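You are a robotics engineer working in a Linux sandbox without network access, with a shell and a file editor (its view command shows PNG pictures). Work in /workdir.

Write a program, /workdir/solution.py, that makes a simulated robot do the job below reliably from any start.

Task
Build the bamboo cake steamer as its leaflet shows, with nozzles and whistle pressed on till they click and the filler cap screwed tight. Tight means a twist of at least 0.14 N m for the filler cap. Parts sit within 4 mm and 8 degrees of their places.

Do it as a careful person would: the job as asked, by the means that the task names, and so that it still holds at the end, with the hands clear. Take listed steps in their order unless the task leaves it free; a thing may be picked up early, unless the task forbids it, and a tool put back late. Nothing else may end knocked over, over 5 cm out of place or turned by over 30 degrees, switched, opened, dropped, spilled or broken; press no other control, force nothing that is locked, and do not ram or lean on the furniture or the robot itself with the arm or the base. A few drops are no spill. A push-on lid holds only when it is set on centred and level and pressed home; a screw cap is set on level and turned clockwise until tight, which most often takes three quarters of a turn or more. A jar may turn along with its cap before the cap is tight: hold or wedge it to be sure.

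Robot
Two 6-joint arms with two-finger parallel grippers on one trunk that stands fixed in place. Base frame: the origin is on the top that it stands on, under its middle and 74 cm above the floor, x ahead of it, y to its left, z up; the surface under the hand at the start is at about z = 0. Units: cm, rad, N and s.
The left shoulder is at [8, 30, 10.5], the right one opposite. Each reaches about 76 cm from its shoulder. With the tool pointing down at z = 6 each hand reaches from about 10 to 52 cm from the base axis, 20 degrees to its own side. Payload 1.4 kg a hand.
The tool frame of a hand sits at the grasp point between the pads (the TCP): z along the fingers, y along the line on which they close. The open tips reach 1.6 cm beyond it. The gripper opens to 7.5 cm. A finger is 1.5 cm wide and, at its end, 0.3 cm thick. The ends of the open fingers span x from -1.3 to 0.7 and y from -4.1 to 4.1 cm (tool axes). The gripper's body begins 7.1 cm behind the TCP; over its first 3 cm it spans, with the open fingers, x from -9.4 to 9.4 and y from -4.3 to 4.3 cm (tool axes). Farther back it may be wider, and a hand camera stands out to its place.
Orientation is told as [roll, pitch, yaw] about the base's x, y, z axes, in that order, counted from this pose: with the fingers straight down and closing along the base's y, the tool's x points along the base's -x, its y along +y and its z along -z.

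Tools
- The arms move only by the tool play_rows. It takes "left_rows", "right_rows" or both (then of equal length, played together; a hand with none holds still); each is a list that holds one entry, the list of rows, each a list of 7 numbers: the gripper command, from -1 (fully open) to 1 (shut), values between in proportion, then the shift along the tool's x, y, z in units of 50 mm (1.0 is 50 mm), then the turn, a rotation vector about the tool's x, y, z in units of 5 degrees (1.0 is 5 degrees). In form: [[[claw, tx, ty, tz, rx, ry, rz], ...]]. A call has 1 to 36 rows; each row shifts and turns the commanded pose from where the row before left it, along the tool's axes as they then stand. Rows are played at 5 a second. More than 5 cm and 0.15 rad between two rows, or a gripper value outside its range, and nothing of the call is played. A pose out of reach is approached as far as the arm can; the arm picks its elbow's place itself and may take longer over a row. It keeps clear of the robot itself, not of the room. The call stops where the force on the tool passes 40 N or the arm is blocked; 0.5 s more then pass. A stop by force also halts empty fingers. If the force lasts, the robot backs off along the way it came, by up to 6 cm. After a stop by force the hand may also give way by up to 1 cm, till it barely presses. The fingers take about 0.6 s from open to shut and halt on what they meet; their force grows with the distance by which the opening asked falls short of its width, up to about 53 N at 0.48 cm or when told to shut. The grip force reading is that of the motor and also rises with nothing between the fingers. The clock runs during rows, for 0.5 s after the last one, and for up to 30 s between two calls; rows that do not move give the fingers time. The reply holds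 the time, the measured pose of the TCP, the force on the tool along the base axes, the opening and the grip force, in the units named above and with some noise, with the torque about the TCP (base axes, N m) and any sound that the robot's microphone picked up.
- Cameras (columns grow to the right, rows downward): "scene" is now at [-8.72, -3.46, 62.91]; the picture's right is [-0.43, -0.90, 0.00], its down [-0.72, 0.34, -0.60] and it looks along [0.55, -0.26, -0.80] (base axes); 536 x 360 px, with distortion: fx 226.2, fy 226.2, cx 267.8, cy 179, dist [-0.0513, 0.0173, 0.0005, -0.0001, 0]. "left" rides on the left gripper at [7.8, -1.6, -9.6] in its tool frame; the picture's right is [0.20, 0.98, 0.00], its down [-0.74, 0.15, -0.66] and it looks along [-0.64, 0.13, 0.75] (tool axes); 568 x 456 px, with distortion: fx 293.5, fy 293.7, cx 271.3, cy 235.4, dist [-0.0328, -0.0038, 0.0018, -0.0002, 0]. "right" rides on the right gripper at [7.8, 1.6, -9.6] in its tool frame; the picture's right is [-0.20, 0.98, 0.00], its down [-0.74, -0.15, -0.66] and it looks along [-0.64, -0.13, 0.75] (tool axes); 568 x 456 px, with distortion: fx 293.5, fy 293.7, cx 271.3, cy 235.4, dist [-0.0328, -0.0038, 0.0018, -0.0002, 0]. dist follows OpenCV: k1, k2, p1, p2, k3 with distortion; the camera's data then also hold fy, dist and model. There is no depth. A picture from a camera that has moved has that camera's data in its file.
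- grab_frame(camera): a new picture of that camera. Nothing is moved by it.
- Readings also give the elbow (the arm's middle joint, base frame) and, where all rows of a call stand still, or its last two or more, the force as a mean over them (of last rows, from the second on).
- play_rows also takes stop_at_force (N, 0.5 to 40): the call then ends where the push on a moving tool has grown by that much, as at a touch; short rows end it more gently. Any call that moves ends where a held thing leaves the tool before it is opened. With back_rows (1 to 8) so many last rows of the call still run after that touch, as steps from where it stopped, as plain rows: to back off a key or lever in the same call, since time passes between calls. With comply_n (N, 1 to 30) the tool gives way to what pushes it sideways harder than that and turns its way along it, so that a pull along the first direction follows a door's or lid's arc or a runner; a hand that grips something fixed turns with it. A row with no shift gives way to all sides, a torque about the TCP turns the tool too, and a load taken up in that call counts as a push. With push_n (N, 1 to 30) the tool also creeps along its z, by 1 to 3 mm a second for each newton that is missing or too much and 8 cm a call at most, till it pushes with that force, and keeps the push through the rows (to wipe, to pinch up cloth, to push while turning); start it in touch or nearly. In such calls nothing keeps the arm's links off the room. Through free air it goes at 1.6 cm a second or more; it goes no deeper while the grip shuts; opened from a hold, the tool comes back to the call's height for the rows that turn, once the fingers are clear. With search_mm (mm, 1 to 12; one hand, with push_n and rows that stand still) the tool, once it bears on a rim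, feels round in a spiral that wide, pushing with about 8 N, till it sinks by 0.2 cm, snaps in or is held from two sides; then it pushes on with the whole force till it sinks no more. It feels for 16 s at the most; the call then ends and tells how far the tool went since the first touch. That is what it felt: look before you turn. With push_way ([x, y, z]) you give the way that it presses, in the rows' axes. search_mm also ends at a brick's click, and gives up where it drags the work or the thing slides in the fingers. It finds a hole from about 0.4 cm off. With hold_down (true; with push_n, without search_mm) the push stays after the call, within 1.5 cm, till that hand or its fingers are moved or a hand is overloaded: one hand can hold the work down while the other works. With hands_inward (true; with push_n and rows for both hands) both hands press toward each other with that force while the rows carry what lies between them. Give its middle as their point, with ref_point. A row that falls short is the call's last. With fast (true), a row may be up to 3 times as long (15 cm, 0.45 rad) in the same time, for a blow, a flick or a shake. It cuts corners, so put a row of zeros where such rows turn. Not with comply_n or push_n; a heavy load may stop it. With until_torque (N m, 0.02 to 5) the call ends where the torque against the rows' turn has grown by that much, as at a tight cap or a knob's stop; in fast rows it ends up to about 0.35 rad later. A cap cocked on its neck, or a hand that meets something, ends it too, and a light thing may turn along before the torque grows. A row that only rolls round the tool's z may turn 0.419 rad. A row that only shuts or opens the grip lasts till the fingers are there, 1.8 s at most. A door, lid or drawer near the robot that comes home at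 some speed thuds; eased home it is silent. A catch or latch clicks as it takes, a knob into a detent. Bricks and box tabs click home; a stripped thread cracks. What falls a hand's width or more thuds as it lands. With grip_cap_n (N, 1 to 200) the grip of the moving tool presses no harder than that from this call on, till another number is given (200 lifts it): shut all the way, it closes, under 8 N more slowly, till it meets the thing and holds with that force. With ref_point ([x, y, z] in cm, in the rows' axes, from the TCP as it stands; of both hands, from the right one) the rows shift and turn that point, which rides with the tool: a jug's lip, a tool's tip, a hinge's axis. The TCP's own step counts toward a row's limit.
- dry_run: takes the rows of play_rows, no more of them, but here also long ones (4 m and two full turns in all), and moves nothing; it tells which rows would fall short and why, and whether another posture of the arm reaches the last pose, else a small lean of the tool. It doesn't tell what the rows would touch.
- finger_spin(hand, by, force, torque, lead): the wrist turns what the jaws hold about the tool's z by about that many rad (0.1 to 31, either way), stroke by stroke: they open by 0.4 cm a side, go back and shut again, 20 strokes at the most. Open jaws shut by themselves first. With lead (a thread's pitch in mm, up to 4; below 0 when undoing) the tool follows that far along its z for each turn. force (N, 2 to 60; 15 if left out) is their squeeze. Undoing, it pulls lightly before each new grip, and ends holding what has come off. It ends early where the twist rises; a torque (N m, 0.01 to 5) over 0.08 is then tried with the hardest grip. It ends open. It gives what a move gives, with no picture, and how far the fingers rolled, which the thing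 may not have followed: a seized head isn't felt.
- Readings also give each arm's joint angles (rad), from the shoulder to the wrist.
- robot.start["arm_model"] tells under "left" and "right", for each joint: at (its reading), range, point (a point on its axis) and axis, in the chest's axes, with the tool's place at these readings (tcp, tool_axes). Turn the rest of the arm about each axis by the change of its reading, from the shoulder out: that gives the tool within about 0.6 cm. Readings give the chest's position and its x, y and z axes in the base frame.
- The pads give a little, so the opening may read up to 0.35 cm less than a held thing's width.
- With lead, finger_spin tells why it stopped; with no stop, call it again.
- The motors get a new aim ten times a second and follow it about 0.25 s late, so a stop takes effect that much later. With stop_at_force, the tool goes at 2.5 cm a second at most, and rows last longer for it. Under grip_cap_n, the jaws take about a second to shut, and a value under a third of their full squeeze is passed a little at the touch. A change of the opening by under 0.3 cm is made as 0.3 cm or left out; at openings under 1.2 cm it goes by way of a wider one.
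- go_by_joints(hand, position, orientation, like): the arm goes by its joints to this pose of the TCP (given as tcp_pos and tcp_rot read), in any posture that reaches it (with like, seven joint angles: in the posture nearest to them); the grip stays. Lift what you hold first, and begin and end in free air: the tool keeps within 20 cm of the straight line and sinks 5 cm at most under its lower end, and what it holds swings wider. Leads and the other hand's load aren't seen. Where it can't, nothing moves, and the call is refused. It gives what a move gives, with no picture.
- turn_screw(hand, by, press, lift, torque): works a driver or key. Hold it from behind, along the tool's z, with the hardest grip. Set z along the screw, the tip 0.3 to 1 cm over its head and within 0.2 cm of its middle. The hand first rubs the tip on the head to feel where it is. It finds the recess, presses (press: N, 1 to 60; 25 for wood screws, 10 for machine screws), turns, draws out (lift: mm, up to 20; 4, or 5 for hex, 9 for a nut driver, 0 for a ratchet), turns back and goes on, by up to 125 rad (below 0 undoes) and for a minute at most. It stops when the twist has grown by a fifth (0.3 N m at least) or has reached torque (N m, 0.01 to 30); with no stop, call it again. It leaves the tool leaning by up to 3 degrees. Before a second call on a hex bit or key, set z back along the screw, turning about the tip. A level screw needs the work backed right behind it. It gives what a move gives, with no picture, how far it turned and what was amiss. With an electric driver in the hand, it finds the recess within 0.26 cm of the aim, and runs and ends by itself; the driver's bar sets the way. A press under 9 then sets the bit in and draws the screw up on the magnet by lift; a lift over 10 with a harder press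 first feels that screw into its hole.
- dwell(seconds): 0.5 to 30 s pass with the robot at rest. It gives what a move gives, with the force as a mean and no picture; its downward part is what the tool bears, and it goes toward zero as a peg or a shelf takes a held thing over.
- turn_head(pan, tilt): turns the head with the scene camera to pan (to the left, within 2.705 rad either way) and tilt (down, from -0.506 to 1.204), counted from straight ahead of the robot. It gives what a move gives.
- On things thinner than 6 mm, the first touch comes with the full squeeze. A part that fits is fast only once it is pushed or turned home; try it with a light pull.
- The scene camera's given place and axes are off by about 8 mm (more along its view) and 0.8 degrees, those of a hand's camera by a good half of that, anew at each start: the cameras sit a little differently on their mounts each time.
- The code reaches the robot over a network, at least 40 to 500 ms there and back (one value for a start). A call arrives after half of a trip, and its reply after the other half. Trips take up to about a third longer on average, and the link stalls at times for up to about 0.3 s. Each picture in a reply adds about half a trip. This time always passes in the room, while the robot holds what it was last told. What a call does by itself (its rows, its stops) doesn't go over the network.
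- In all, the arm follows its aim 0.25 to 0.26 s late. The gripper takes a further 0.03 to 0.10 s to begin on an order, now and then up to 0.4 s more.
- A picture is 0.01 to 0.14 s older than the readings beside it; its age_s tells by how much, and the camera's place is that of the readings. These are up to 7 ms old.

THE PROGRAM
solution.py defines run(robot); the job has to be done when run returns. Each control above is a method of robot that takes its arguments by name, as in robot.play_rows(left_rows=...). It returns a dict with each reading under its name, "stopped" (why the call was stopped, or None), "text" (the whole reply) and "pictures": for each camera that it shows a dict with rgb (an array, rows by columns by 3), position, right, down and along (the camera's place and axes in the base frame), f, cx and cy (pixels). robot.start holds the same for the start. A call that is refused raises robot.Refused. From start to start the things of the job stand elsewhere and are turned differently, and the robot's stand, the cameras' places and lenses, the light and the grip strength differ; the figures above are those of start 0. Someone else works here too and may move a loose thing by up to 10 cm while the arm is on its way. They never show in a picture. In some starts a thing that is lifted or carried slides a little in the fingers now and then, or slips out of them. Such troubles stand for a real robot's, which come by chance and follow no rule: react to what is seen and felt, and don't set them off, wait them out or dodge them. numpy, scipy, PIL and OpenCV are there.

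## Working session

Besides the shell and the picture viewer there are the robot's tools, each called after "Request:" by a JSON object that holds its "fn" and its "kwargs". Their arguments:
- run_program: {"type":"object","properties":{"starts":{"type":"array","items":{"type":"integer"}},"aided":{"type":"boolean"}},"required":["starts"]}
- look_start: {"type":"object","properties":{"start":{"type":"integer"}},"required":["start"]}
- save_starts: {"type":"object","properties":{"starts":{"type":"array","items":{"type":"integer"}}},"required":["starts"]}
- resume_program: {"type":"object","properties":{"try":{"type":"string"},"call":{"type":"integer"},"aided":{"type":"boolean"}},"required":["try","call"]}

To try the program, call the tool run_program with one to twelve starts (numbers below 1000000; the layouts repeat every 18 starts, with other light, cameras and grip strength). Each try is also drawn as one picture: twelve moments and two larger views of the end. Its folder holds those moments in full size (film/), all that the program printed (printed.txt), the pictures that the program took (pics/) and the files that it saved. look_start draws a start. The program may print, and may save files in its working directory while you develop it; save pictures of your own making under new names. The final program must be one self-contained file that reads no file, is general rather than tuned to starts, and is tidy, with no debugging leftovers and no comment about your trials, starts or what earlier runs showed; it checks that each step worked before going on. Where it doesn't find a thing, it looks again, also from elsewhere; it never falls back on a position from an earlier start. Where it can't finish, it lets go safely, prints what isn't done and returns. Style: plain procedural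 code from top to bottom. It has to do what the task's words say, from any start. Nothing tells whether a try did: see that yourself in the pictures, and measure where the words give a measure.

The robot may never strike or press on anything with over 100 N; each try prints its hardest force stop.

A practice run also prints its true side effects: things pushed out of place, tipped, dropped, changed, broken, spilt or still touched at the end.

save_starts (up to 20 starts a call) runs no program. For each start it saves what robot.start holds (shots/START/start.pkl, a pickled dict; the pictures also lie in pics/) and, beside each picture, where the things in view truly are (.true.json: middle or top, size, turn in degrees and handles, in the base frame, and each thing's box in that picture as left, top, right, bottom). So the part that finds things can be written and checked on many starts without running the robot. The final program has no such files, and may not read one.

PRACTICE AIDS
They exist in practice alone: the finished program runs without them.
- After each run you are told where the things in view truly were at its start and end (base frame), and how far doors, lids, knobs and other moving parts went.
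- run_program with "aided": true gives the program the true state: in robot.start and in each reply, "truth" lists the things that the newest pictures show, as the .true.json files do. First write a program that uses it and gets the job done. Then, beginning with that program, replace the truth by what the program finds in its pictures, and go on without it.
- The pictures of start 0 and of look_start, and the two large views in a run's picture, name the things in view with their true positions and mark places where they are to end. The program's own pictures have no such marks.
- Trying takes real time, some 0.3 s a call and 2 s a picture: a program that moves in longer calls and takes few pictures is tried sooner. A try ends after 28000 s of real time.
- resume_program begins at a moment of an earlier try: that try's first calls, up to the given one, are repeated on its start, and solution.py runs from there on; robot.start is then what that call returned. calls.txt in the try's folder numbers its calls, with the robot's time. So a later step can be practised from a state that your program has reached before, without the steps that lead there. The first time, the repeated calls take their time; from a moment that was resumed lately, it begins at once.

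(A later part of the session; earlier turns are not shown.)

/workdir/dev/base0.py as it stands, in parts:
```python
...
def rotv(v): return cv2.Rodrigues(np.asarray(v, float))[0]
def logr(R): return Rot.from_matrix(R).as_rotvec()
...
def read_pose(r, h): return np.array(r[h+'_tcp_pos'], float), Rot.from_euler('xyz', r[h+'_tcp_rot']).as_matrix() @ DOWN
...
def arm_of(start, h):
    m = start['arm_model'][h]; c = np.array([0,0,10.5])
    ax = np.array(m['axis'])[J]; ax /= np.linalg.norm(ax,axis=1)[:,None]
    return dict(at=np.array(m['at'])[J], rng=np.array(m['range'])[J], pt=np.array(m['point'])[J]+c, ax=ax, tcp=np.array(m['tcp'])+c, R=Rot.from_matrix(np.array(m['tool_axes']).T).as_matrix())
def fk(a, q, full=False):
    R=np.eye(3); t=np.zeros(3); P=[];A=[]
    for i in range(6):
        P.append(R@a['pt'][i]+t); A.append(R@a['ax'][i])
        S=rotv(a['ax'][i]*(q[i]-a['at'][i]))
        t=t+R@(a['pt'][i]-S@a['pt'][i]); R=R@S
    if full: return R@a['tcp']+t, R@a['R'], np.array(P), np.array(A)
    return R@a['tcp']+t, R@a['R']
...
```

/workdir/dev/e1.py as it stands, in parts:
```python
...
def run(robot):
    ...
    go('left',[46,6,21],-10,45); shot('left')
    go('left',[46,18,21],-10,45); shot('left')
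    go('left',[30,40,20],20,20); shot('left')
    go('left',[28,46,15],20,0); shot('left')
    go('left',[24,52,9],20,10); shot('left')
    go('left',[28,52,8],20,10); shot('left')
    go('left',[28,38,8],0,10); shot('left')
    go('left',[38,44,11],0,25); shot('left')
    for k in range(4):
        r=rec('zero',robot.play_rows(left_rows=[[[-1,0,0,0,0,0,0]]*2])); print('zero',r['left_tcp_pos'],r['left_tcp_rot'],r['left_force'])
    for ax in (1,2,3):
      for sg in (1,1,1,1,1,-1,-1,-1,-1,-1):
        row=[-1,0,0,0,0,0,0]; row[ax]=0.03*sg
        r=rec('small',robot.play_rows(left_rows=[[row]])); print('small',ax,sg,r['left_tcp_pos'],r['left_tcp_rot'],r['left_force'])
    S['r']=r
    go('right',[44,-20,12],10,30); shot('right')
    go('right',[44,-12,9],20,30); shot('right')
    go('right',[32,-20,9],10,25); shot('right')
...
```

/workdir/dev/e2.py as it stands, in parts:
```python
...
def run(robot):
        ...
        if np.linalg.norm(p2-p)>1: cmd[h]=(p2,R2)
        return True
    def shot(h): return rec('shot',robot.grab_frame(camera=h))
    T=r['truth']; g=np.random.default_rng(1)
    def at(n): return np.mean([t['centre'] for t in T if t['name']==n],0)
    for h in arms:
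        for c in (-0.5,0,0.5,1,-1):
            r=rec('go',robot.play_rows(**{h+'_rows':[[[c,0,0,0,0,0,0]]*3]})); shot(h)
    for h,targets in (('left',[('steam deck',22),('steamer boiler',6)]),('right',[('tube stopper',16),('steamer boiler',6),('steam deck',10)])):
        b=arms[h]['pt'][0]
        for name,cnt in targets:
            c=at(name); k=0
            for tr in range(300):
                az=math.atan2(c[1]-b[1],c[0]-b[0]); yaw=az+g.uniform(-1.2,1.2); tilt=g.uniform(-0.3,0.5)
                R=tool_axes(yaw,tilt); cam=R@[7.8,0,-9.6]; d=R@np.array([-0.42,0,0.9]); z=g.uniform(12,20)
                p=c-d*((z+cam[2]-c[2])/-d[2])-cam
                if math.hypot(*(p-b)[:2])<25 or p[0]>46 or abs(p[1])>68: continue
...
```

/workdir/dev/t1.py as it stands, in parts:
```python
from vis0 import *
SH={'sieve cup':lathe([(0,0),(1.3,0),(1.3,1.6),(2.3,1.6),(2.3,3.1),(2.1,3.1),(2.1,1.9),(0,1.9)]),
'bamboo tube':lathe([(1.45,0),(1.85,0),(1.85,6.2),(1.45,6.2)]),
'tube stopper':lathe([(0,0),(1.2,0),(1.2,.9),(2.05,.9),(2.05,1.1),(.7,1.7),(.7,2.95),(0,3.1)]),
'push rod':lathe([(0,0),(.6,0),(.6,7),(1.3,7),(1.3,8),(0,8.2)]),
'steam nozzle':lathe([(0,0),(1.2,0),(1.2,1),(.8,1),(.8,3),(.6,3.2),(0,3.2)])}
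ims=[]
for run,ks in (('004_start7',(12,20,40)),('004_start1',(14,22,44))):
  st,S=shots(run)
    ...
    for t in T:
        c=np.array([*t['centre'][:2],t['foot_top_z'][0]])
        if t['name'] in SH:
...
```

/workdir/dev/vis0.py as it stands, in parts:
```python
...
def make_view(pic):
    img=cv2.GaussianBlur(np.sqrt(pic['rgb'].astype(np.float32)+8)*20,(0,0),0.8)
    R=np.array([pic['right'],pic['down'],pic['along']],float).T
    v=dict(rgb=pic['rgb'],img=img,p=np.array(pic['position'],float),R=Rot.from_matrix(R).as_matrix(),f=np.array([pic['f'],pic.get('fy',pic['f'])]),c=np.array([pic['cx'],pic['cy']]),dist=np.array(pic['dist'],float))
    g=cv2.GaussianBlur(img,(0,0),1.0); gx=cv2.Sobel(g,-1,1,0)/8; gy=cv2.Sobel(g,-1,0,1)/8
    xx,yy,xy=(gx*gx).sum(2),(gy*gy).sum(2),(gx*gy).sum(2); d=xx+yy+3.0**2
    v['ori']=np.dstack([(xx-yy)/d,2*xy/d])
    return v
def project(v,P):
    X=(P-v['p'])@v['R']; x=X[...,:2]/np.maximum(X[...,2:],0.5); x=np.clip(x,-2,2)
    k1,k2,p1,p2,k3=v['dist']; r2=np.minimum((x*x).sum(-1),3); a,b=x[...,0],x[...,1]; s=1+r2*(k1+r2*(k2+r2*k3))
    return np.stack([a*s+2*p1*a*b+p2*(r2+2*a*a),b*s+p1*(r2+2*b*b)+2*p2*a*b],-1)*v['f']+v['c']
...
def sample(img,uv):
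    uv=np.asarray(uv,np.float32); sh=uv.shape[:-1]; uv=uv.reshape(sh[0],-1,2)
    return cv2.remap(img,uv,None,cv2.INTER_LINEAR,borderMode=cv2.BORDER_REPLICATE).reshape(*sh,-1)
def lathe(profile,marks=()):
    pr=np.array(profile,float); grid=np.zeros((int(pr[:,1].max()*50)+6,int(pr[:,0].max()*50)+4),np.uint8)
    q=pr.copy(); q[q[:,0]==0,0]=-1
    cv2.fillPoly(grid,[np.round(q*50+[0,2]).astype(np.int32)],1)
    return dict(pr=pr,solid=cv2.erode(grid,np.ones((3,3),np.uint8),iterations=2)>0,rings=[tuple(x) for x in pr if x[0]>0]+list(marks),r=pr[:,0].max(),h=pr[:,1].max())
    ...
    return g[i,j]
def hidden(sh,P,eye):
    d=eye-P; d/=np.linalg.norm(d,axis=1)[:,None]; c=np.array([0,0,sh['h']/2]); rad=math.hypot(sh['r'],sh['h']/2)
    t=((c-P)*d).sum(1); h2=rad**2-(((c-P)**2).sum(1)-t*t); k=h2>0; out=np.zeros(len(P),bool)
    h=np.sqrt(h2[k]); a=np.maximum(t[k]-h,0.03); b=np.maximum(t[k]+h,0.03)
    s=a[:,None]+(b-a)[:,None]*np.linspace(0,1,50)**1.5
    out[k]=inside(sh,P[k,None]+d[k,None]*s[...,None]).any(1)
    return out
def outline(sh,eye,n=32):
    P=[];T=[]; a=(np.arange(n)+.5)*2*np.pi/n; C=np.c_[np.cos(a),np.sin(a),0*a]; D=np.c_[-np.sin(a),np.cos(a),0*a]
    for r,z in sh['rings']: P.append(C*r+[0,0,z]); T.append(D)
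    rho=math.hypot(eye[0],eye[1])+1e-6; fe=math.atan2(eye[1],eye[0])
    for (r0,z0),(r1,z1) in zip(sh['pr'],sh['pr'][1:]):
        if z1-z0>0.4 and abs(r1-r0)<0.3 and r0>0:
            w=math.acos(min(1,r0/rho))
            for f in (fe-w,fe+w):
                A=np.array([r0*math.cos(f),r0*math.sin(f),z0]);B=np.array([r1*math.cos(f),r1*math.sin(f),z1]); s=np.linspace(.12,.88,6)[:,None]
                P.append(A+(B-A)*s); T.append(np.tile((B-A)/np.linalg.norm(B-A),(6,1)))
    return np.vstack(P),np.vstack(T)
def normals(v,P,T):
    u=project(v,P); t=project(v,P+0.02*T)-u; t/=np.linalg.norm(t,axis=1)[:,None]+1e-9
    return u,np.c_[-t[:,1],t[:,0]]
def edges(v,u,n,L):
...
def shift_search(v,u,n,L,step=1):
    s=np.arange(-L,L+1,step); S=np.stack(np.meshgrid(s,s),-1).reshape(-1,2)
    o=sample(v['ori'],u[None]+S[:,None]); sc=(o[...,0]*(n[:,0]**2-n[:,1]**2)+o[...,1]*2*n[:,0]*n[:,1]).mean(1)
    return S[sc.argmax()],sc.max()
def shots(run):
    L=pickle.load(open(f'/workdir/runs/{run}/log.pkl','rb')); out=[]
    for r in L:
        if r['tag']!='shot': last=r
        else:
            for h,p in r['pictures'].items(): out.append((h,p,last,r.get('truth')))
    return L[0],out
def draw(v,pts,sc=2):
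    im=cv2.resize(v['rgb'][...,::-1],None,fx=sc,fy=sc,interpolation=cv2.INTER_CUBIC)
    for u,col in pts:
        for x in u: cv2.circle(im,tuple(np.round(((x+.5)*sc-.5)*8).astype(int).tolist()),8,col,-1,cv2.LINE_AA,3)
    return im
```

View /workdir/v/a.png

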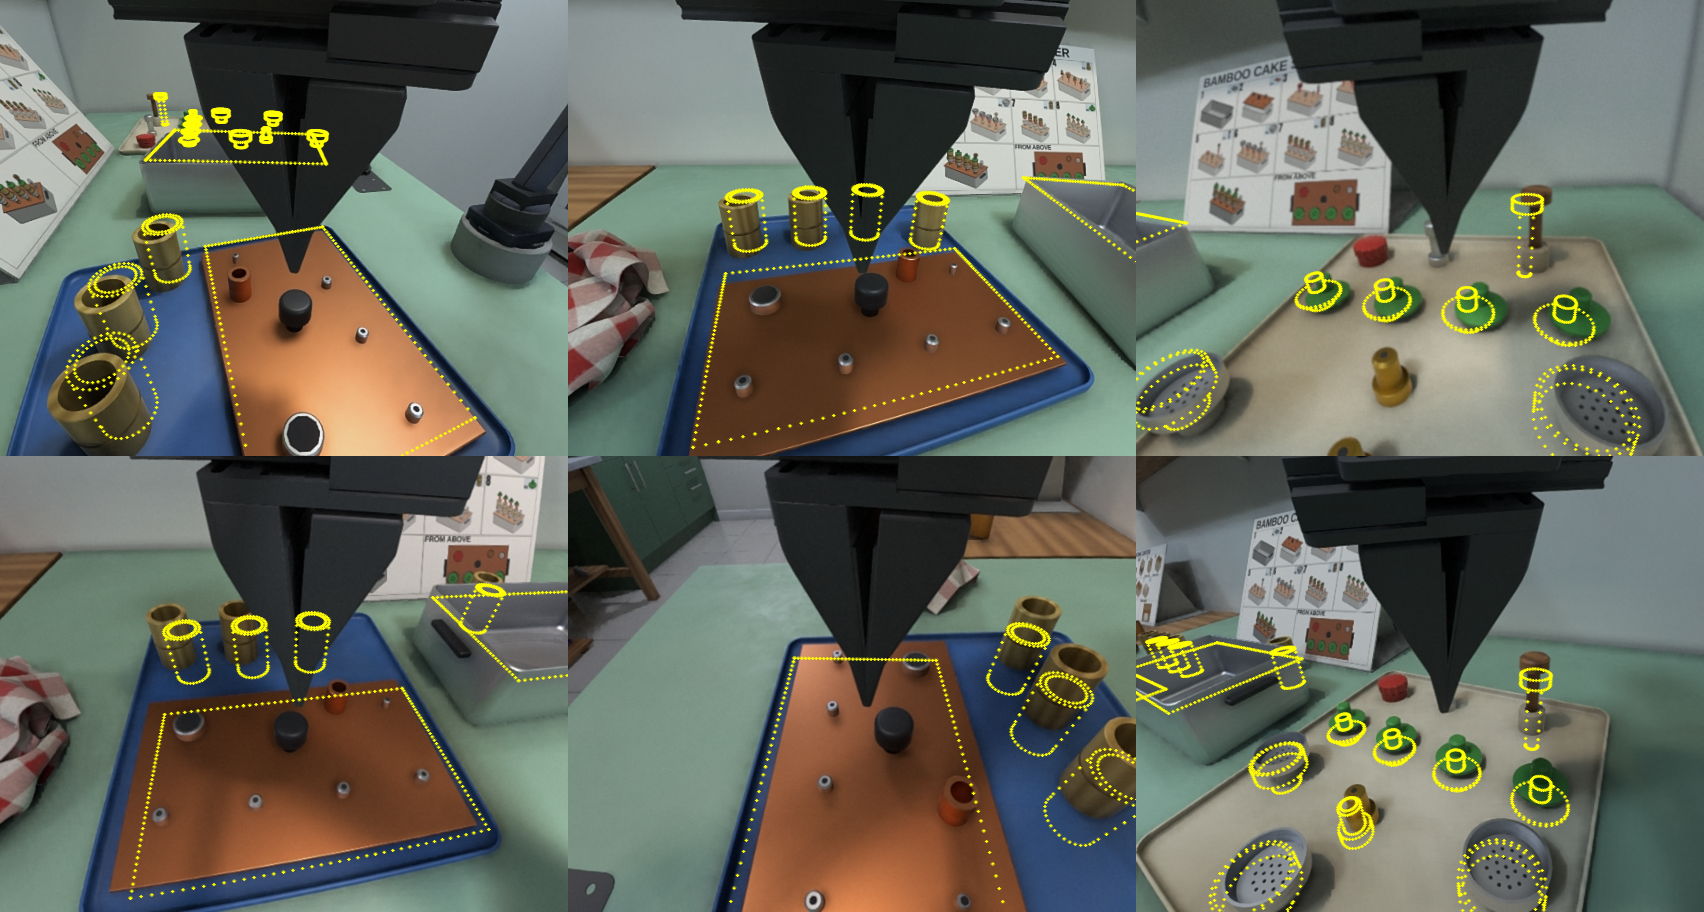

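```bash
cd /workdir/dev; cat > ba.py <<'E'
from vis0 import *
import sys,os
PAR=dict(cf=1.3,cz=1.6,cr=2.3,ch=3.1,ci=2.1,cb=1.9,ti=1.45,tr=1.85,th=6.2,tg=3.1,sz=.9,sr=2.05,sz2=1.1,sk=.7,skz=1.7,skt=2.95,sp=1.2,
 rr=.6,rz=7,rh=1.3,rt=8,nf=1.2,nz=1,ns=.8,nt=3,nc=.6,nh=3.2,no=.22,
 da=12.7,db=7.7,dz=1.1,u1=3.2,u2=9.6,v1=-3.6,str=.45,sth=.8,sto=.25,nu=-8.6,nv=4.2,ner=1.25,neh=1.0,neo=1.0,hu=4.8,hv=4.8,hr=1.0,hi=.72,hh=2.6,wu=9.6,wv=4.2,wr=.35,wh=.7,kv=.8,ku=0,kr=1.3,kz=1.2,kh=3.2,ks=.8,
 ba=12.5,bb=7.5,bw=.25,bh=8)
def profs(q):
    g=type('g',(),q)
    return {'sieve cup':([(0,0),(g.cf,0),(g.cf,g.cz),(g.cr,g.cz),(g.cr,g.ch),(g.ci,g.ch),(g.ci,g.cb),(0,g.cb)],[]),
'bamboo tube':([(g.ti,0),(g.tr,0),(g.tr,g.th),(g.ti,g.th)],[]),
'tube stopper':([(0,0),(g.sp,0),(g.sp,g.sz),(g.sr,g.sz),(g.sr,g.sz2),(g.sk,g.skz),(g.sk,g.skt),(0,3.1)],[]),
'push rod':([(0,2.5),(g.rr,2.5),(g.rr,g.rz),(g.rh,g.rz),(g.rh,g.rt),(0,8.2)],[]),
'steam nozzle':([(0,0),(g.nf,0),(g.nf,g.nz),(g.ns,g.nz),(g.ns,g.nt),(g.nc,g.nh),(0,g.nh)],[(g.no,g.nh)]),
'stub':([(0,0),(g.str,0),(g.str,g.sth),(0,g.sth)],[(g.sto,g.sth)]),
'wstub':([(0,0),(g.wr,0),(g.wr,g.wh),(0,g.wh)],[]),
'neck':([(0,0),(g.ner,0),(g.ner,g.neh),(0,g.neh)],[(g.neo,g.neh)]),
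'holder':([(g.hi,0),(g.hr,0),(g.hr,g.hh),(g.hi,g.hh)],[]),
'knob':([(0,0),(g.ks,0),(g.ks,g.kz),(g.kr,g.kz),(g.kr,g.kh),(0,g.kh)],[])}
def light(q): return {k:dict(pr=np.array(p,float),rings=[x for x in p if x[0]>0]+m) for k,(p,m) in profs(q).items()}
def rect(a,b,z,m=0.93):
    s=np.linspace(-m,m,30); o=np.ones(30)
    return np.c_[np.r_[s,s,o,-o]*a,np.r_[o,-o,s,s]*b,np.ones(120)*z],np.c_[np.r_[o,o,0*o,0*o],np.r_[0*o,0*o,o,o],np.zeros(120)]
def comps(q,name):
    if name=='steam deck':
        z=q['dz']; return [('stub',(u,q['v1'],z)) for u in(-q['u2'],-q['u1'],q['u1'],q['u2'])]+[('wstub',(q['wu'],q['wv'],z)),('neck',(q['nu'],q['nv'],z)),('holder',(q['hu'],q['hv'],z)),('knob',(q['ku'],q['kv'],z))]
    return [] if name=='steamer boiler' else [(name,(0,0,0))]
def pts(q,SH,name,pose,eye):
    R=rotv([0,0,pose[3]]); e=(eye-pose[:3])@R; P=[];T=[]
    for k,o in comps(q,name):
        a,b=outline(SH[k],e-o,24); P.append(a+o);T.append(b)
    ex=[rect(q['da'],q['db'],q['dz'])] if name=='steam deck' else [rect(q['ba'],q['bb'],q['bh'],.8),rect(q['ba']-q['bw'],q['bb']-q['bw'],q['bh'],.8)] if name=='steamer boiler' else []
    for a,b in ex: P.append(a);T.append(b)
    return np.vstack(P)@R.T+pose[:3],np.vstack(T)@R.T
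def fingermask(v):
    g=cv2.GaussianBlur(v['rgb'],(0,0),1.5).astype(int); m=((g.max(2)<75)&(g.max(2)-g.min(2)<18)).astype(np.uint8); m[:175]=0
    m=cv2.morphologyEx(m,cv2.MORPH_CLOSE,np.ones((9,9)));n,l=cv2.connectedComponents(m); k=np.bincount(l[400:,150:420].ravel())[1:].argmax()+1
    return cv2.dilate((l==k).astype(np.float32),np.ones((9,9)))
def vis(v,q,SH,objs):
    out=[]
    for name,pose in objs:
        P,T=pts(q,SH,name,pose,v['p']); u=project(v,P); ok=(u>4).all(1)&(u<[563,451]).all(1)&((P-v['p'])@v['R'][:,2]>5)&(np.linalg.norm(P-v['p'],axis=1)<40)
        ok&=sample(v['mask'],u[:,None])[:,0,0]<.5
        for n2,p2 in objs:
            if not ok.any(): break
            R=rotv([0,0,p2[3]])
            for k,o in comps(q,n2): ok&=~hidden(SH[k],(P-p2[:3])@R-o,(v['p']-p2[:3])@R-o)
        out.append(ok if ok.sum()>12 else ok&False)
    return out
def moved(v,x): return dict(v,p=v['p']+x[:3],R=rotv(x[3:]/20)@v['R'])
def solve(v,P,n,tgt,w,pri,sc):
    f=lambda x:np.r_[w*((project(moved(v,x),P)-tgt)*n).sum(1),x*pri]
    return moved(v,least_squares(f,np.zeros(6),loss='cauchy',f_scale=sc,max_nfev=12).x)
def fitview(v,q,SH,objs,coarse):
    for stage in (['g',10,5] if coarse else [])+[-3,-2]:
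        oks=vis(v,q,SH,objs); PT=[[a[ok] for a in pts(q,SH,n,p,v['p'])] for (n,p),ok in zip(objs,oks) if ok.any()]
        if not PT: return v,0
        P=np.vstack([a for a,b in PT]);T=np.vstack([b for a,b in PT]); u,n=normals(v,P,T)
        if stage=='g':
            vb=dict(v,ori=cv2.GaussianBlur(v['ori'],(0,0),2.5)); best=None
            for a in(-.06,-.04,-.02,0,.02,.04,.06):
                v2=dict(v,R=v['R']@rotv([0,0,a])); u,n=normals(v2,P,T); s,sc=shift_search(vb,u,n,36,3)
                if best is None or sc>best[0]: best=(sc,v2,u+s,n)
            v=solve(best[1],P,best[3],best[2],1,np.r_[5,5,5,1,1,1],30)
        elif stage>0:
            tg=np.vstack([(lambda u,n:u+shift_search(v,u,n,stage)[0])(*normals(v,P[i:i+30],T[i:i+30])) for i in range(0,len(P),30)])
            v=solve(v,P,n,tg,1,2,stage/3)
        else:
            d,w=edges(v,u,n,-stage); v=solve(v,P,n,u+n*d[:,None],np.sqrt(w),1,0.7)
    u,n=normals(v,P,T); return v,shift_search(v,u,n,0)[1]
if __name__=='__main__':
    q=dict(PAR); V=[]; O={}
    for run in ('004_start7','004_start1','004_start3','003_start3'):
        st,S=shots(run); O[run]=[(t['name'],np.array([*t['centre'][:2],t['foot_top_z'][0],np.radians(t['yaw'])])) for t in S[-1][3]]
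        for k,(h,p,r,T) in enumerate(S):
            if h=='scene' or (k<10 and run[2]=='4'): continue
            v=make_view(p); v['mask']=fingermask(v); v.update(run=run,k=k,h=h,p0=v['p'],R0=v['R'],r={a:b for a,b in r.items() if a not in('pictures','truth')}); V.append(v)
    keys=list(q)
    for it in range(6):
        SH={k:lathe(*p) for k,p in profs(q).items()}
        for i,v in enumerate(V):
            if it in(0,2,4) and v.get('sc',0)<0.5: v=dict(v,p=v['p0'],R=v['R0']); v,sc=fitview(v,q,SH,O[v['run']],True)
            else: v,sc=fitview(v,q,SH,O[v['run']],False)
            v['sc']=sc; V[i]=v
        print(it,np.round(np.percentile([v['sc'] for v in V],[10,25,50,75,90]),2),flush=True)
        idx={};N=len(keys)
        for run in O:
            for j in range(len(O[run])): idx[run,j]=N;N+=3
        H=np.diag(np.r_[np.ones(len(keys))*300,np.tile([2e5,2e5,1e6],(N-len(keys))//3)]);b=np.zeros(N)
        for k in('da','db','th','ch','nh','bh'): H[keys.index(k),keys.index(k)]=1e6
        Q=[dict(q,**{k:q[k]+0.01}) for k in keys]; QS=[light(x) for x in Q]
        dep={n:[i for i in range(len(keys)) if (lambda a,b:a.shape==b.shape and np.abs(a-b).max()>1e-6)(pts(Q[i],QS[i],n,np.zeros(4),np.ones(3)*20)[0],pts(q,SH,n,np.zeros(4),np.ones(3)*20)[0])] for n in {n for r in O for n,_ in O[r]}}
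        thr=np.percentile([v['sc'] for v in V],30)
        for v in V:
            if v['sc']<thr: continue
            objs=O[v['run']]; Js=[];rs=[]
            for j,((name,pose),ok) in enumerate(zip(objs,vis(v,q,SH,objs))):
                if not ok.any(): continue
                P,T=[a[ok] for a in pts(q,SH,name,pose,v['p'])]; u,n=normals(v,P,T); d,w=edges(v,u,n,5 if it<2 else 2.5); w=np.sqrt(w/(1+(d/(2.5 if it<2 else .8))**2))
                Jm=np.zeros((len(P),N+6)); f=lambda P2,v2=v:((project(v2,P2)-u)*n).sum(1)/0.01
                for i in dep[name]: Jm[:,i]=f(pts(Q[i],QS[i],name,pose,v['p'])[0][ok])
                for i,c in enumerate((0,1,3)):
                    if c<3 or 'deck' in name or 'boil' in name: Jm[:,idx[v['run'],j]+i]=f(pts(q,SH,name,pose+np.eye(4)[c]*.01,v['p'])[0][ok])
                for i in range(6): Jm[:,N+i]=f(P,moved(v,np.eye(6)[i]*.01))
                Js.append(Jm*w[:,None]);rs.append(d*w)
            Jm=np.vstack(Js);r=np.concatenate(rs);A=Jm.T@Jm;g=Jm.T@r; C=np.linalg.inv(A[N:,N:]+np.eye(6)); v['cov']=C
            H+=A[:N,:N]-A[:N,N:]@C@A[N:,:N]; b+=g[:N]-A[:N,N:]@C@g[N:]
        x=np.linalg.solve(H,b)*1.3
        for i,k in enumerate(keys): q[k]+=x[i]
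        for (run,j),i in idx.items(): O[run][j][1][[0,1,3]]+=x[i:i+3]
    print({k:round(float(x),2) for k,x in q.items()})
    pickle.dump((q,O,[{a:b for a,b in v.items() if a not in('img','ori')} for v in V]),open('ba.pkl','wb'))
E
time python3 ba.py
cat > t2.py <<'E'
from ba import *
q,O,V=pickle.load(open('ba.pkl','rb')); SH={k:lathe(*p) for k,p in profs(q).items()}
ims=[]
for run,k in (('004_start7',12),('004_start1',14),('003_start3',14),('004_start1',44)):
    v=[v for v in V if v['run']==run and v['k']==k][0]
    P=np.vstack([pts(q,SH,n,p,v['p'])[0][ok] for (n,p),ok in zip(O[run],vis(v,q,SH,O[run]))])
    ims.append(draw(v,[(project(v,P),(0,255,255))],1.7)[::-1,::-1][280:]); print(v['sc'])
cv2.imwrite('../v/a.png',np.vstack([np.hstack(ims[:2]),np.hstack(ims[2:])]))
E
python3 t2.py
```

```text
0 [0.51 0.59 0.65 0.69 0.72]
1 [0.56 0.64 0.68 0.72 0.76]
2 [0.57 0.62 0.67 0.72 0.78]
3 [0.57 0.63 0.68 0.74 0.79]
4 [0.58 0.62 0.69 0.75 0.8 ]
5 [0.57 0.63 0.69 0.76 0.81]
{'cf': 1.36, 'cz': 1.7, 'cr': 2.26, 'ch': 3.1, 'ci': 2.27, 'cb': 1.71, 'ti': 1.41, 'tr': 1.93, 'th': 6.19, 'tg': 3.1, 'sz': 1.1, 'sr': 2.1, 'sz2': 1.1, 'sk': 0.73, 'skz': 1.62, 'skt': 2.91, 'sp': 1.15, 'rr': 0.57, 'rz': 7.06, 'rh': 1.32, 'rt': 8.09, 'nf': 1.16, 'nz': 1.1, 'ns': 0.79, 'nt': 2.97, 'nc': 0.61, 'nh': 3.2, 'no': 0.22, 'da': 12.71, 'db': 7.69, 'dz': 1.01, 'u1': 3.31, 'u2': 9.92, 'v1': -3.63, 'str': 0.44, 'sth': 1.05, 'sto': 0.17, 'nu': -8.56, 'nv': 4.01, 'ner': 1.25, 'neh': 1.12, 'neo': 1.03, 'hu': 5.02, 'hv': 4.81, 'hr': 1.01, 'hi': 0.65, 'hh': 2.84, 'wu': 10.02, 'wv': 4.18, 'wr': 0.32, 'wh': 0.88, 'kv': 1.19, 'ku': 0.01, 'kr': 1.34, 'kz': 1.38, 'kh': 3.04, 'ks': 0.74, 'ba': 12.44, 'bb': 7.4, 'bw': 0.18, 'bh': 7.99}
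0.8064083065917648
0.7514797757253845
0.5416038142917934
0.5977177024479721
real	2m33.119s
user	3m13.405s
sys	0m3.103s
```

View /workdir/v/a.png

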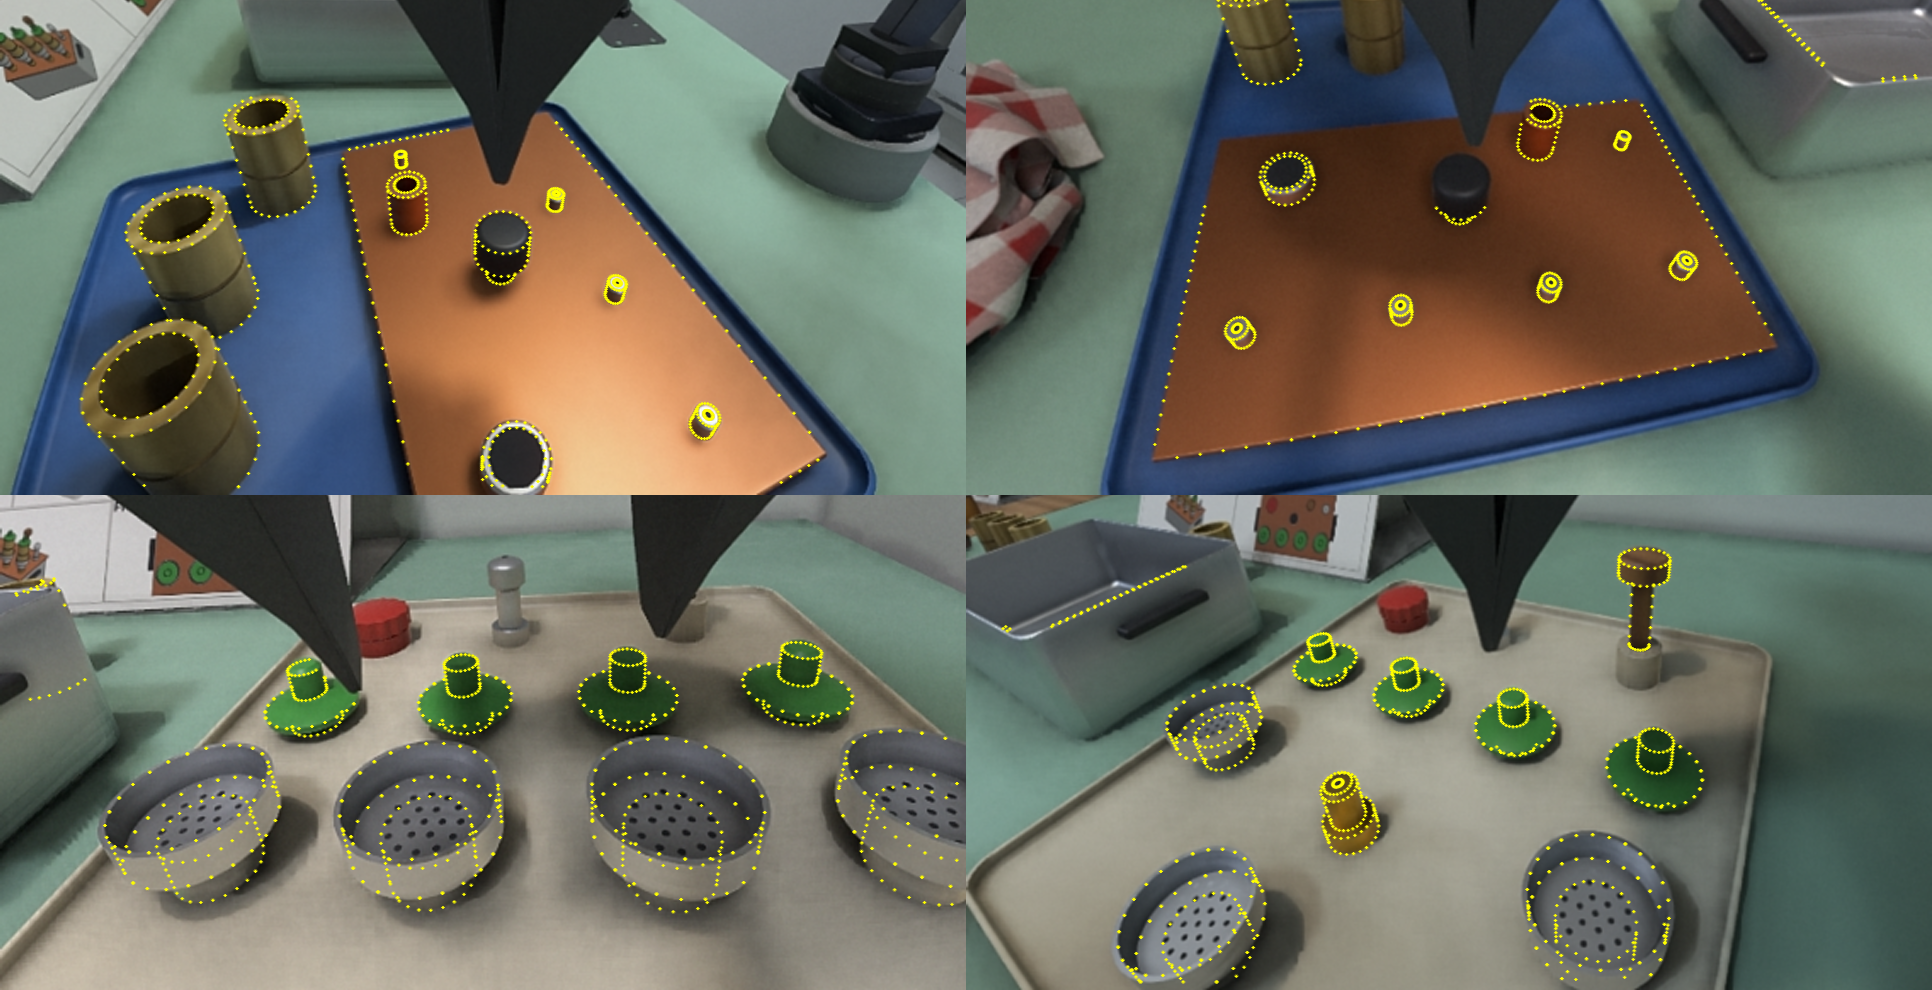

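```bash
cd /workdir/dev; python3 - <<'E'
s=open('vis0.py').read()
a=s.index('def hidden'); b=s.index('def outline')
s=s[:a]+'''def hidden(sh,P,eye):
    pr=sh['pr']; A=pr; B=np.roll(pr,-1,0); dr=(B-A)[:,0]; dz=(B-A)[:,1]; dz=np.where(abs(dz)<2e-3,2e-3,dz); k=dr/dz
    d=eye-P; d/=np.linalg.norm(d,axis=1)[:,None]
    r0=A[:,0]+k*(P[:,2:]-A[:,1]); rd=k*d[:,2:]
    a=(d[:,:2]**2).sum(1)[:,None]-rd*rd; b=(P[:,:2]*d[:,:2]).sum(1)[:,None]-r0*rd; c=(P[:,:2]**2).sum(1)[:,None]-r0*r0
    disc=b*b-a*c; out=np.zeros(len(P),bool)
    for sg in(-1,1):
        t=(-b+sg*np.sqrt(np.maximum(disc,0)))/(a+1e-12); s=(P[:,2:]+t*d[:,2:]-A[:,1])/dz
        out|=((disc>0)&(t>0.04)&(s>=0)&(s<=1)).any(1)
    return out
'''+s[b:]
open('vis0.py','w').write(s)
s=open('ba.py').read()
s=s.replace("q=dict(PAR);","q=dict(pickle.load(open('ba.pkl','rb'))[0],cr=2.35,ci=2.17,cb=1.95,cz=1.7,sz=1.0,sz2=1.15);").replace("'nh','bh')","'nh','bh','ci','cr','bw')").replace("5 if it<2 else 2.5","2.5").replace("2.5 if it<2 else .8",".8").replace('range(6):\n        SH','range(4):\n        SH')
open('ba.py','w').write(s)
E
python3 ba.py
cat > t3.py <<'E'
from ba import *
q,O,V=pickle.load(open('ba.pkl','rb'))
for run in ('004_start7','004_start1','004_start3'):
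  st,S=shots(run)
  for h in('left','right'):
    a=arm_of(st,h); W=[v for v in V if v['run']==run and v['h']==h and v['sc']>0.58 and 'cov' in v and np.sqrt(np.trace(v['cov'][:3,:3]))<0.12]
    if len(W)<4: continue
    D=[]
    for v in W:
        qq=np.array(v['r'][h+'_joint angles'])[J]; p,R,P,A=fk(a,qq,True); tp,tR=read_pose(v['r'],h)
        cm=[P[0],(P[1]+P[2])/2,(P[2]+P[3])/2,P[4],P[5],P[5]+R[:,2]*3]; ms=[.1,1.2,.9,.4,.35,.6]
        tau=np.array([sum(A[i]@np.cross(cm[j]-P[i],[0,0,-.0981*ms[j]]) for j in range(i,6)) for i in range(6)])
        e=np.r_[v['p']-v['p0'],20*logr(v['R']@v['R0'].T)]; Jm=np.vstack([np.cross(A,v['p0']-P).T,20*A.T])
        D.append((e,Jm,tau,tR,qq,v))
        if run=='004_start7' and len(D)<14: print(h,qq,'tau',tau[1:5].round(1),'dp tool',(e[:3]@tR).round(2),'rot tool',np.degrees(e[3:]/20@tR).round(1),'fk',(p-tp).round(2))
    for mode in('mount','off','off+sag','off+sag+sign','off+sag+gain','off+sag+base'):
        def M(Jm,tau,tR,qq,v):
            m=[np.kron(np.eye(2),tR)*[.4,.4,.4,.15,.15,.15]]
            if 'off' in mode: m.append(Jm*.03)
            if 'sag' in mode: m.append((Jm*tau)[:,1:5]*[.005,.005,.03,.03])
            if 'sign' in mode: m.append((Jm*np.tanh(tau/.1))[:,1:5]*.01)
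            if 'gain' in mode: m.append(Jm*(qq-[0,.5,1.3,1.2,1.57,0])*.02)
            if 'base' in mode: m.append(np.eye(6)[:,:3]*.3); m.append(np.vstack([np.cross(np.eye(3),v['p0']-a['pt'][0]).T,20*np.eye(3)])*.01)
            return np.hstack(m)
        X=np.vstack([M(*d[1:]) for d in D]); y=np.concatenate([d[0] for d in D])
        x=np.linalg.solve(X.T@X+np.eye(X.shape[1])*.08**2,X.T@y); r=(y-X@x).reshape(-1,6)
        print(run,h,len(W),mode,'rms cm %.3f deg %.2f'%(np.sqrt((r[:,:3]**2).mean()),np.degrees(np.sqrt((r[:,3:]**2).mean())/20)),x.round(1) if mode in('off+sag','off+sag+sign') else '')
E
python3 t3.py
```

```text
0 [0.61 0.68 0.72 0.77 0.82]
1 [0.61 0.68 0.72 0.78 0.82]
2 [0.62 0.69 0.73 0.78 0.82]
3 [0.62 0.69 0.74 0.78 0.82]
{'cf': 1.35, 'cz': 1.76, 'cr': 2.35, 'ch': 3.1, 'ci': 2.19, 'cb': 1.84, 'ti': 1.41, 'tr': 1.94, 'th': 6.18, 'tg': 3.1, 'sz': 1.09, 'sr': 2.1, 'sz2': 1.09, 'sk': 0.74, 'skz': 1.61, 'skt': 2.9, 'sp': 0.99, 'rr': 0.57, 'rz': 7.05, 'rh': 1.32, 'rt': 8.06, 'nf': 1.16, 'nz': 1.1, 'ns': 0.79, 'nt': 2.95, 'nc': 0.61, 'nh': 3.2, 'no': 0.22, 'da': 12.71, 'db': 7.68, 'dz': 1.02, 'u1': 3.31, 'u2': 9.92, 'v1': -3.62, 'str': 0.43, 'sth': 1.06, 'sto': 0.17, 'nu': -8.52, 'nv': 4.01, 'ner': 1.29, 'neh': 1.08, 'neo': 1.02, 'hu': 5.02, 'hv': 4.82, 'hr': 1.01, 'hi': 0.65, 'hh': 2.84, 'wu': 10.02, 'wv': 4.19, 'wr': 0.33, 'wh': 0.89, 'kv': 1.2, 'ku': 0.01, 'kr': 1.35, 'kz': 1.39, 'kh': 3.03, 'ks': 0.75, 'ba': 12.47, 'bb': 7.4, 'bw': 0.18, 'bh': 7.99}
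left [0.791 0.269 1.414 1.485 1.532 0.988] tau [6.5 4.5 0.1 0. ] dp tool [-1.    0.38  0.76] rot tool [-0.2 -0.2  1.1] fk [ 0.03 -0.01 -0.  ]
left [0.869 0.209 1.433 1.48  1.59  0.784] tau [ 6.1  4.6  0.2 -0. ] dp tool [-1.    0.3   0.76] rot tool [-0.4 -0.2  0.9] fk [ 0.01 -0.01  0.04]
left [ 0.592  0.087  1.559  1.445  1.272 -1.41 ] tau [5.3 4.6 0.2 0.1] dp tool [-1.31  0.41  0.64] rot tool [-0.2  0.5  1.2] fk [-0.02 -0.01  0.01]
left [ 0.738 -0.171  1.895  1.129  1.398 -0.525] tau [3.8 5.  0.6 0.1] dp tool [-1.    0.29  0.65] rot tool [-0.5  0.1  1.1] fk [ 0.03 -0.    0.03]
left [1.131 0.077 1.574 1.429 1.847 1.353] tau [ 5.2  4.6  0.2 -0.1] dp tool [-0.82  0.37  0.79] rot tool [-0.3 -0.3  1. ] fk [-0.    0.   -0.04]
left [ 1.045 -0.012  1.546  1.478  1.717  0.827] tau [ 4.5  4.6  0.3 -0.1] dp tool [-0.79  0.23  0.75] rot tool [-0.4 -0.3  1.3] fk [0.01 0.01 0.  ]
left [ 0.81   0.147  1.525  1.415  1.459 -1.166] tau [5.7 4.6 0.2 0.1] dp tool [-1.32  0.4   0.68] rot tool [-0.1  0.4  1.3] fk [ 0.03 -0.03  0.02]
left [0.881 0.061 1.529 1.44  1.576 0.023] tau [ 5.1  4.7  0.3 -0. ] dp tool [-1.1   0.26  0.65] rot tool [-0.4  0.1  0.9] fk [ 0.04  0.02 -0.  ]
left [ 0.51  -0.075  1.682  1.4    1.243 -1.187] tau [4.2 4.7 0.3 0.2] dp tool [-1.17  0.26  0.63] rot tool [-0.5  0.2  1.2] fk [ 0. -0.  0.]
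left [ 1.258 -0.082  1.759  1.326  1.955  1.22 ] tau [ 4.2  4.8  0.4 -0.2] dp tool [-0.69  0.29  0.74] rot tool [-0.4 -0.3  1.3] fk [ 0.04 -0.    0.05]
left [ 1.082 -0.183  1.913  1.134  1.822  0.702] tau [ 3.6  5.   0.6 -0.1] dp tool [-0.8   0.27  0.72] rot tool [-0.5 -0.2  1.3] fk [ 0.   -0.04  0.01]
left [ 0.702 -0.028  1.595  1.429  1.414 -0.845] tau [4.5 4.7 0.4 0.1] dp tool [-1.27  0.27  0.65] rot tool [-0.4  0.3  1.3] fk [-0.   -0.03  0.04]
left [0.88  0.199 1.435 1.484 1.606 0.946] tau [ 6.   4.6  0.2 -0. ] dp tool [-1.    0.33  0.76] rot tool [-0.4 -0.3  0.9] fk [ 0.02  0.01 -0.02]
004_start7 left 23 mount rms cm 0.153 deg 0.27 
004_start7 left 23 off rms cm 0.112 deg 0.23 
004_start7 left 23 off+sag rms cm 0.110 deg 0.19 [-2.8  0.5  0.9 -0.4  0.1  0.   0.3 -0.1  1.  -0.6  0.2 -0.4  0.1 -0.6  0.5 -0.4]
004_start7 left 23 off+sag+sign rms cm 0.110 deg 0.19 [-2.8  0.5  0.8 -0.4  0.1  0.   0.3 -0.1  0.9 -0.5  0.2 -0.4  0.1 -0.6  0.6 -0.4 -0.   0.3 -0.3 -0. ]
004_start7 left 23 off+sag+gain rms cm 0.108 deg 0.19 
004_start7 left 23 off+sag+base rms cm 0.094 deg 0.16 
right [-0.986  0.621  0.995  1.468  1.114 -1.436] tau [8.9 4.6 0.2 0.2] dp tool [-0.08  0.62  0.44] rot tool [-1.4 -0.2  1.1] fk [ 0.02  0.02 -0.  ]
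right [-0.644  0.302  1.237  1.349  1.662  0.319] tau [ 7.   4.8  0.5 -0. ] dp tool [-0.03  0.46  0.1 ] rot tool [-0.6  1.   1. ] fk [-0.03  0.01  0.02]
right [-0.73   0.461  1.072  1.408  1.553 -0.11 ] tau [8.  4.7 0.4 0. ] dp tool [0.05 0.57 0.14] rot tool [-1.   0.7  0.9] fk [0.05 0.01 0.03]
right [-0.833  0.216  1.604  0.934  1.363 -0.471] tau [6.7 5.2 0.7 0.1] dp tool [0.09 0.6  0.2 ] rot tool [-1.1  0.6  1.2] fk [-0.02 -0.   -0.01]
right [0.098 0.251 1.611 1.468 1.491 0.433] tau [ 6.2  4.3 -0.1  0. ] dp tool [-0.11  0.25  0.15] rot tool [-0.7 -0.   0.7] fk [-0.01 -0.    0.02]
right [0.206 0.237 1.609 1.461 1.557 0.117] tau [ 6.1  4.4 -0.1  0. ] dp tool [-0.17  0.39  0.16] rot tool [-0.4  0.3  0.7] fk [-0.01  0.   -0.  ]
right [ 0.269  0.223  1.606  1.464  1.583 -0.093] tau [ 6.   4.4 -0.1 -0. ] dp tool [-0.22  0.21 -0.1 ] rot tool [-0.4  0.7  0.8] fk [ 0.02  0.03 -0.  ]
right [ 0.623  0.279  1.288  1.491  1.136 -1.367] tau [6.6 4.6 0.3 0.2] dp tool [0.17 0.73 0.01] rot tool [-1.   0.8  1.3] fk [-0.01 -0.03 -0.  ]
right [1.134 0.311 1.286 1.375 1.709 0.688] tau [ 7.   4.8  0.4 -0.1] dp tool [-0.08  0.11  0.27] rot tool [0.4 1.  0.7] fk [0.03 0.01 0.01]
right [ 1.002  0.323  1.185  1.478  1.532 -0.269] tau [7.  4.6 0.4 0. ] dp tool [0.2  0.47 0.12] rot tool [-0.4  1.2  0.7] fk [ 0.03 -0.    0.02]
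right [ 1.014  0.22   1.36   1.347  1.539 -0.141] tau [6.4 4.8 0.5 0. ] dp tool [0.26 0.31 0.16] rot tool [-0.3  1.1  0.7] fk [ 0.02 -0.01 -0.01]
right [1.129 0.464 1.105 1.492 1.733 1.121] tau [ 7.9  4.6  0.3 -0.1] dp tool [-0.22  0.26  0.41] rot tool [0.7 0.5 0.7] fk [-0.   -0.02  0.  ]
right [1.04  0.572 1.016 1.485 1.573 0.   ] tau [ 8.6  4.6  0.3 -0. ] dp tool [0.07 0.38 0.16] rot tool [-0.2  1.3  0.7] fk [0.   0.03 0.05]
004_start7 right 13 mount rms cm 0.155 deg 0.43 
004_start7 right 13 off rms cm 0.115 deg 0.31 
004_start7 right 13 off+sag rms cm 0.107 deg 0.27 [-0.3  0.7  0.8 -1.1 -0.1 -0.1 -0.1 -0.3 -0.6  0.5  0.   0.4  0.4  0.7  0.4  0.3]
004_start7 right 13 off+sag+sign rms cm 0.104 deg 0.25 [-0.3  0.7  0.4 -1.1  0.4 -0.1 -0.1 -0.4 -0.6  0.2  0.   0.4  0.4  1.  -0.3  0.3 -0.1 -0.2  0.8 -0.4]
004_start7 right 13 off+sag+gain rms cm 0.085 deg 0.27 
004_start7 right 13 off+sag+base rms cm 0.069 deg 0.15 
004_start1 left 24 mount rms cm 0.422 deg 1.22 
004_start1 left 24 off rms cm 0.211 deg 0.20 
004_start1 left 24 off+sag rms cm 0.207 deg 0.20 [-0.3  0.3  2.3 -1.7  1.7 -0.5  1.   1.1 -1.2  1.5  0.4  0.6 -0.2  0.3  0.5 -0.7]
004_start1 left 24 off+sag+sign rms cm 0.207 deg 0.20 [-0.3  0.3  2.3 -1.7  1.7 -0.5  1.   1.  -1.2  1.5  0.4  0.6 -0.2  0.4  0.4 -1.1  0.3 -0.4  0.1  0.2]
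004_start1 left 24 off+sag+gain rms cm 0.128 deg 0.27 
004_start1 left 24 off+sag+base rms cm 0.041 deg 0.12 
004_start1 right 15 mount rms cm 0.358 deg 1.09 
004_start1 right 15 off rms cm 0.189 deg 0.21 
004_start1 right 15 off+sag rms cm 0.162 deg 0.20 [-0.   1.   1.5 -0.6 -0.1 -0.2 -0.4  1.3 -2.1  2.   0.4  0.3 -0.1  0.2  1.2 -1. ]
004_start1 right 15 off+sag+sign rms cm 0.161 deg 0.21 [ 0.   1.   1.4 -0.6  0.2 -0.2 -0.4  1.1 -1.9  1.8  0.4  0.3 -0.1  0.3  1.2 -0.1  0.4 -0.6  0.4 -0.6]
004_start1 right 15 off+sag+gain rms cm 0.118 deg 0.25 
004_start1 right 15 off+sag+base rms cm 0.057 deg 0.14 
004_start3 left 4 mount rms cm 0.162 deg 0.29 
004_start3 left 4 off rms cm 0.138 deg 0.17 
004_start3 left 4 off+sag rms cm 0.117 deg 0.17 [ 1.3 -0.3  0.1 -1.1  0.1  0.7 -0.7 -0.6 -0.1  0.5 -0.4 -2.5  0.7  0.2  0.7  0.3]
004_start3 left 4 off+sag+sign rms cm 0.117 deg 0.17 [ 1.3 -0.4  0.1 -1.1  0.2  0.7 -0.7 -0.5 -0.1  0.5 -0.4 -2.5  0.7  0.2  0.6  0.3 -0.2 -0.   0.2  0. ]
004_start3 left 4 off+sag+gain rms cm 0.110 deg 0.17 
004_start3 left 4 off+sag+base rms cm 0.099 deg 0.17 
004_start3 right 16 mount rms cm 0.313 deg 0.97 
004_start3 right 16 off rms cm 0.192 deg 0.31 
004_start3 right 16 off+sag rms cm 0.155 deg 0.25 [-0.8 -0.   1.5 -0.4 -1.7 -0.5  0.9 -2.2  0.8 -1.3  0.5 -1.6  1.1  0.1 -0.3  0.5]
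004_start3 right 16 off+sag+sign rms cm 0.154 deg 0.25 [-0.8 -0.   1.4 -0.4 -1.5 -0.5  0.9 -2.   0.8 -1.2  0.5 -1.6  1.1  0.1 -0.3  1.  -0.7  0.3 -0.4 -0.4]
004_start3 right 16 off+sag+gain rms cm 0.130 deg 0.27 
004_start3 right 16 off+sag+base rms cm 0.088 deg 0.22 
```

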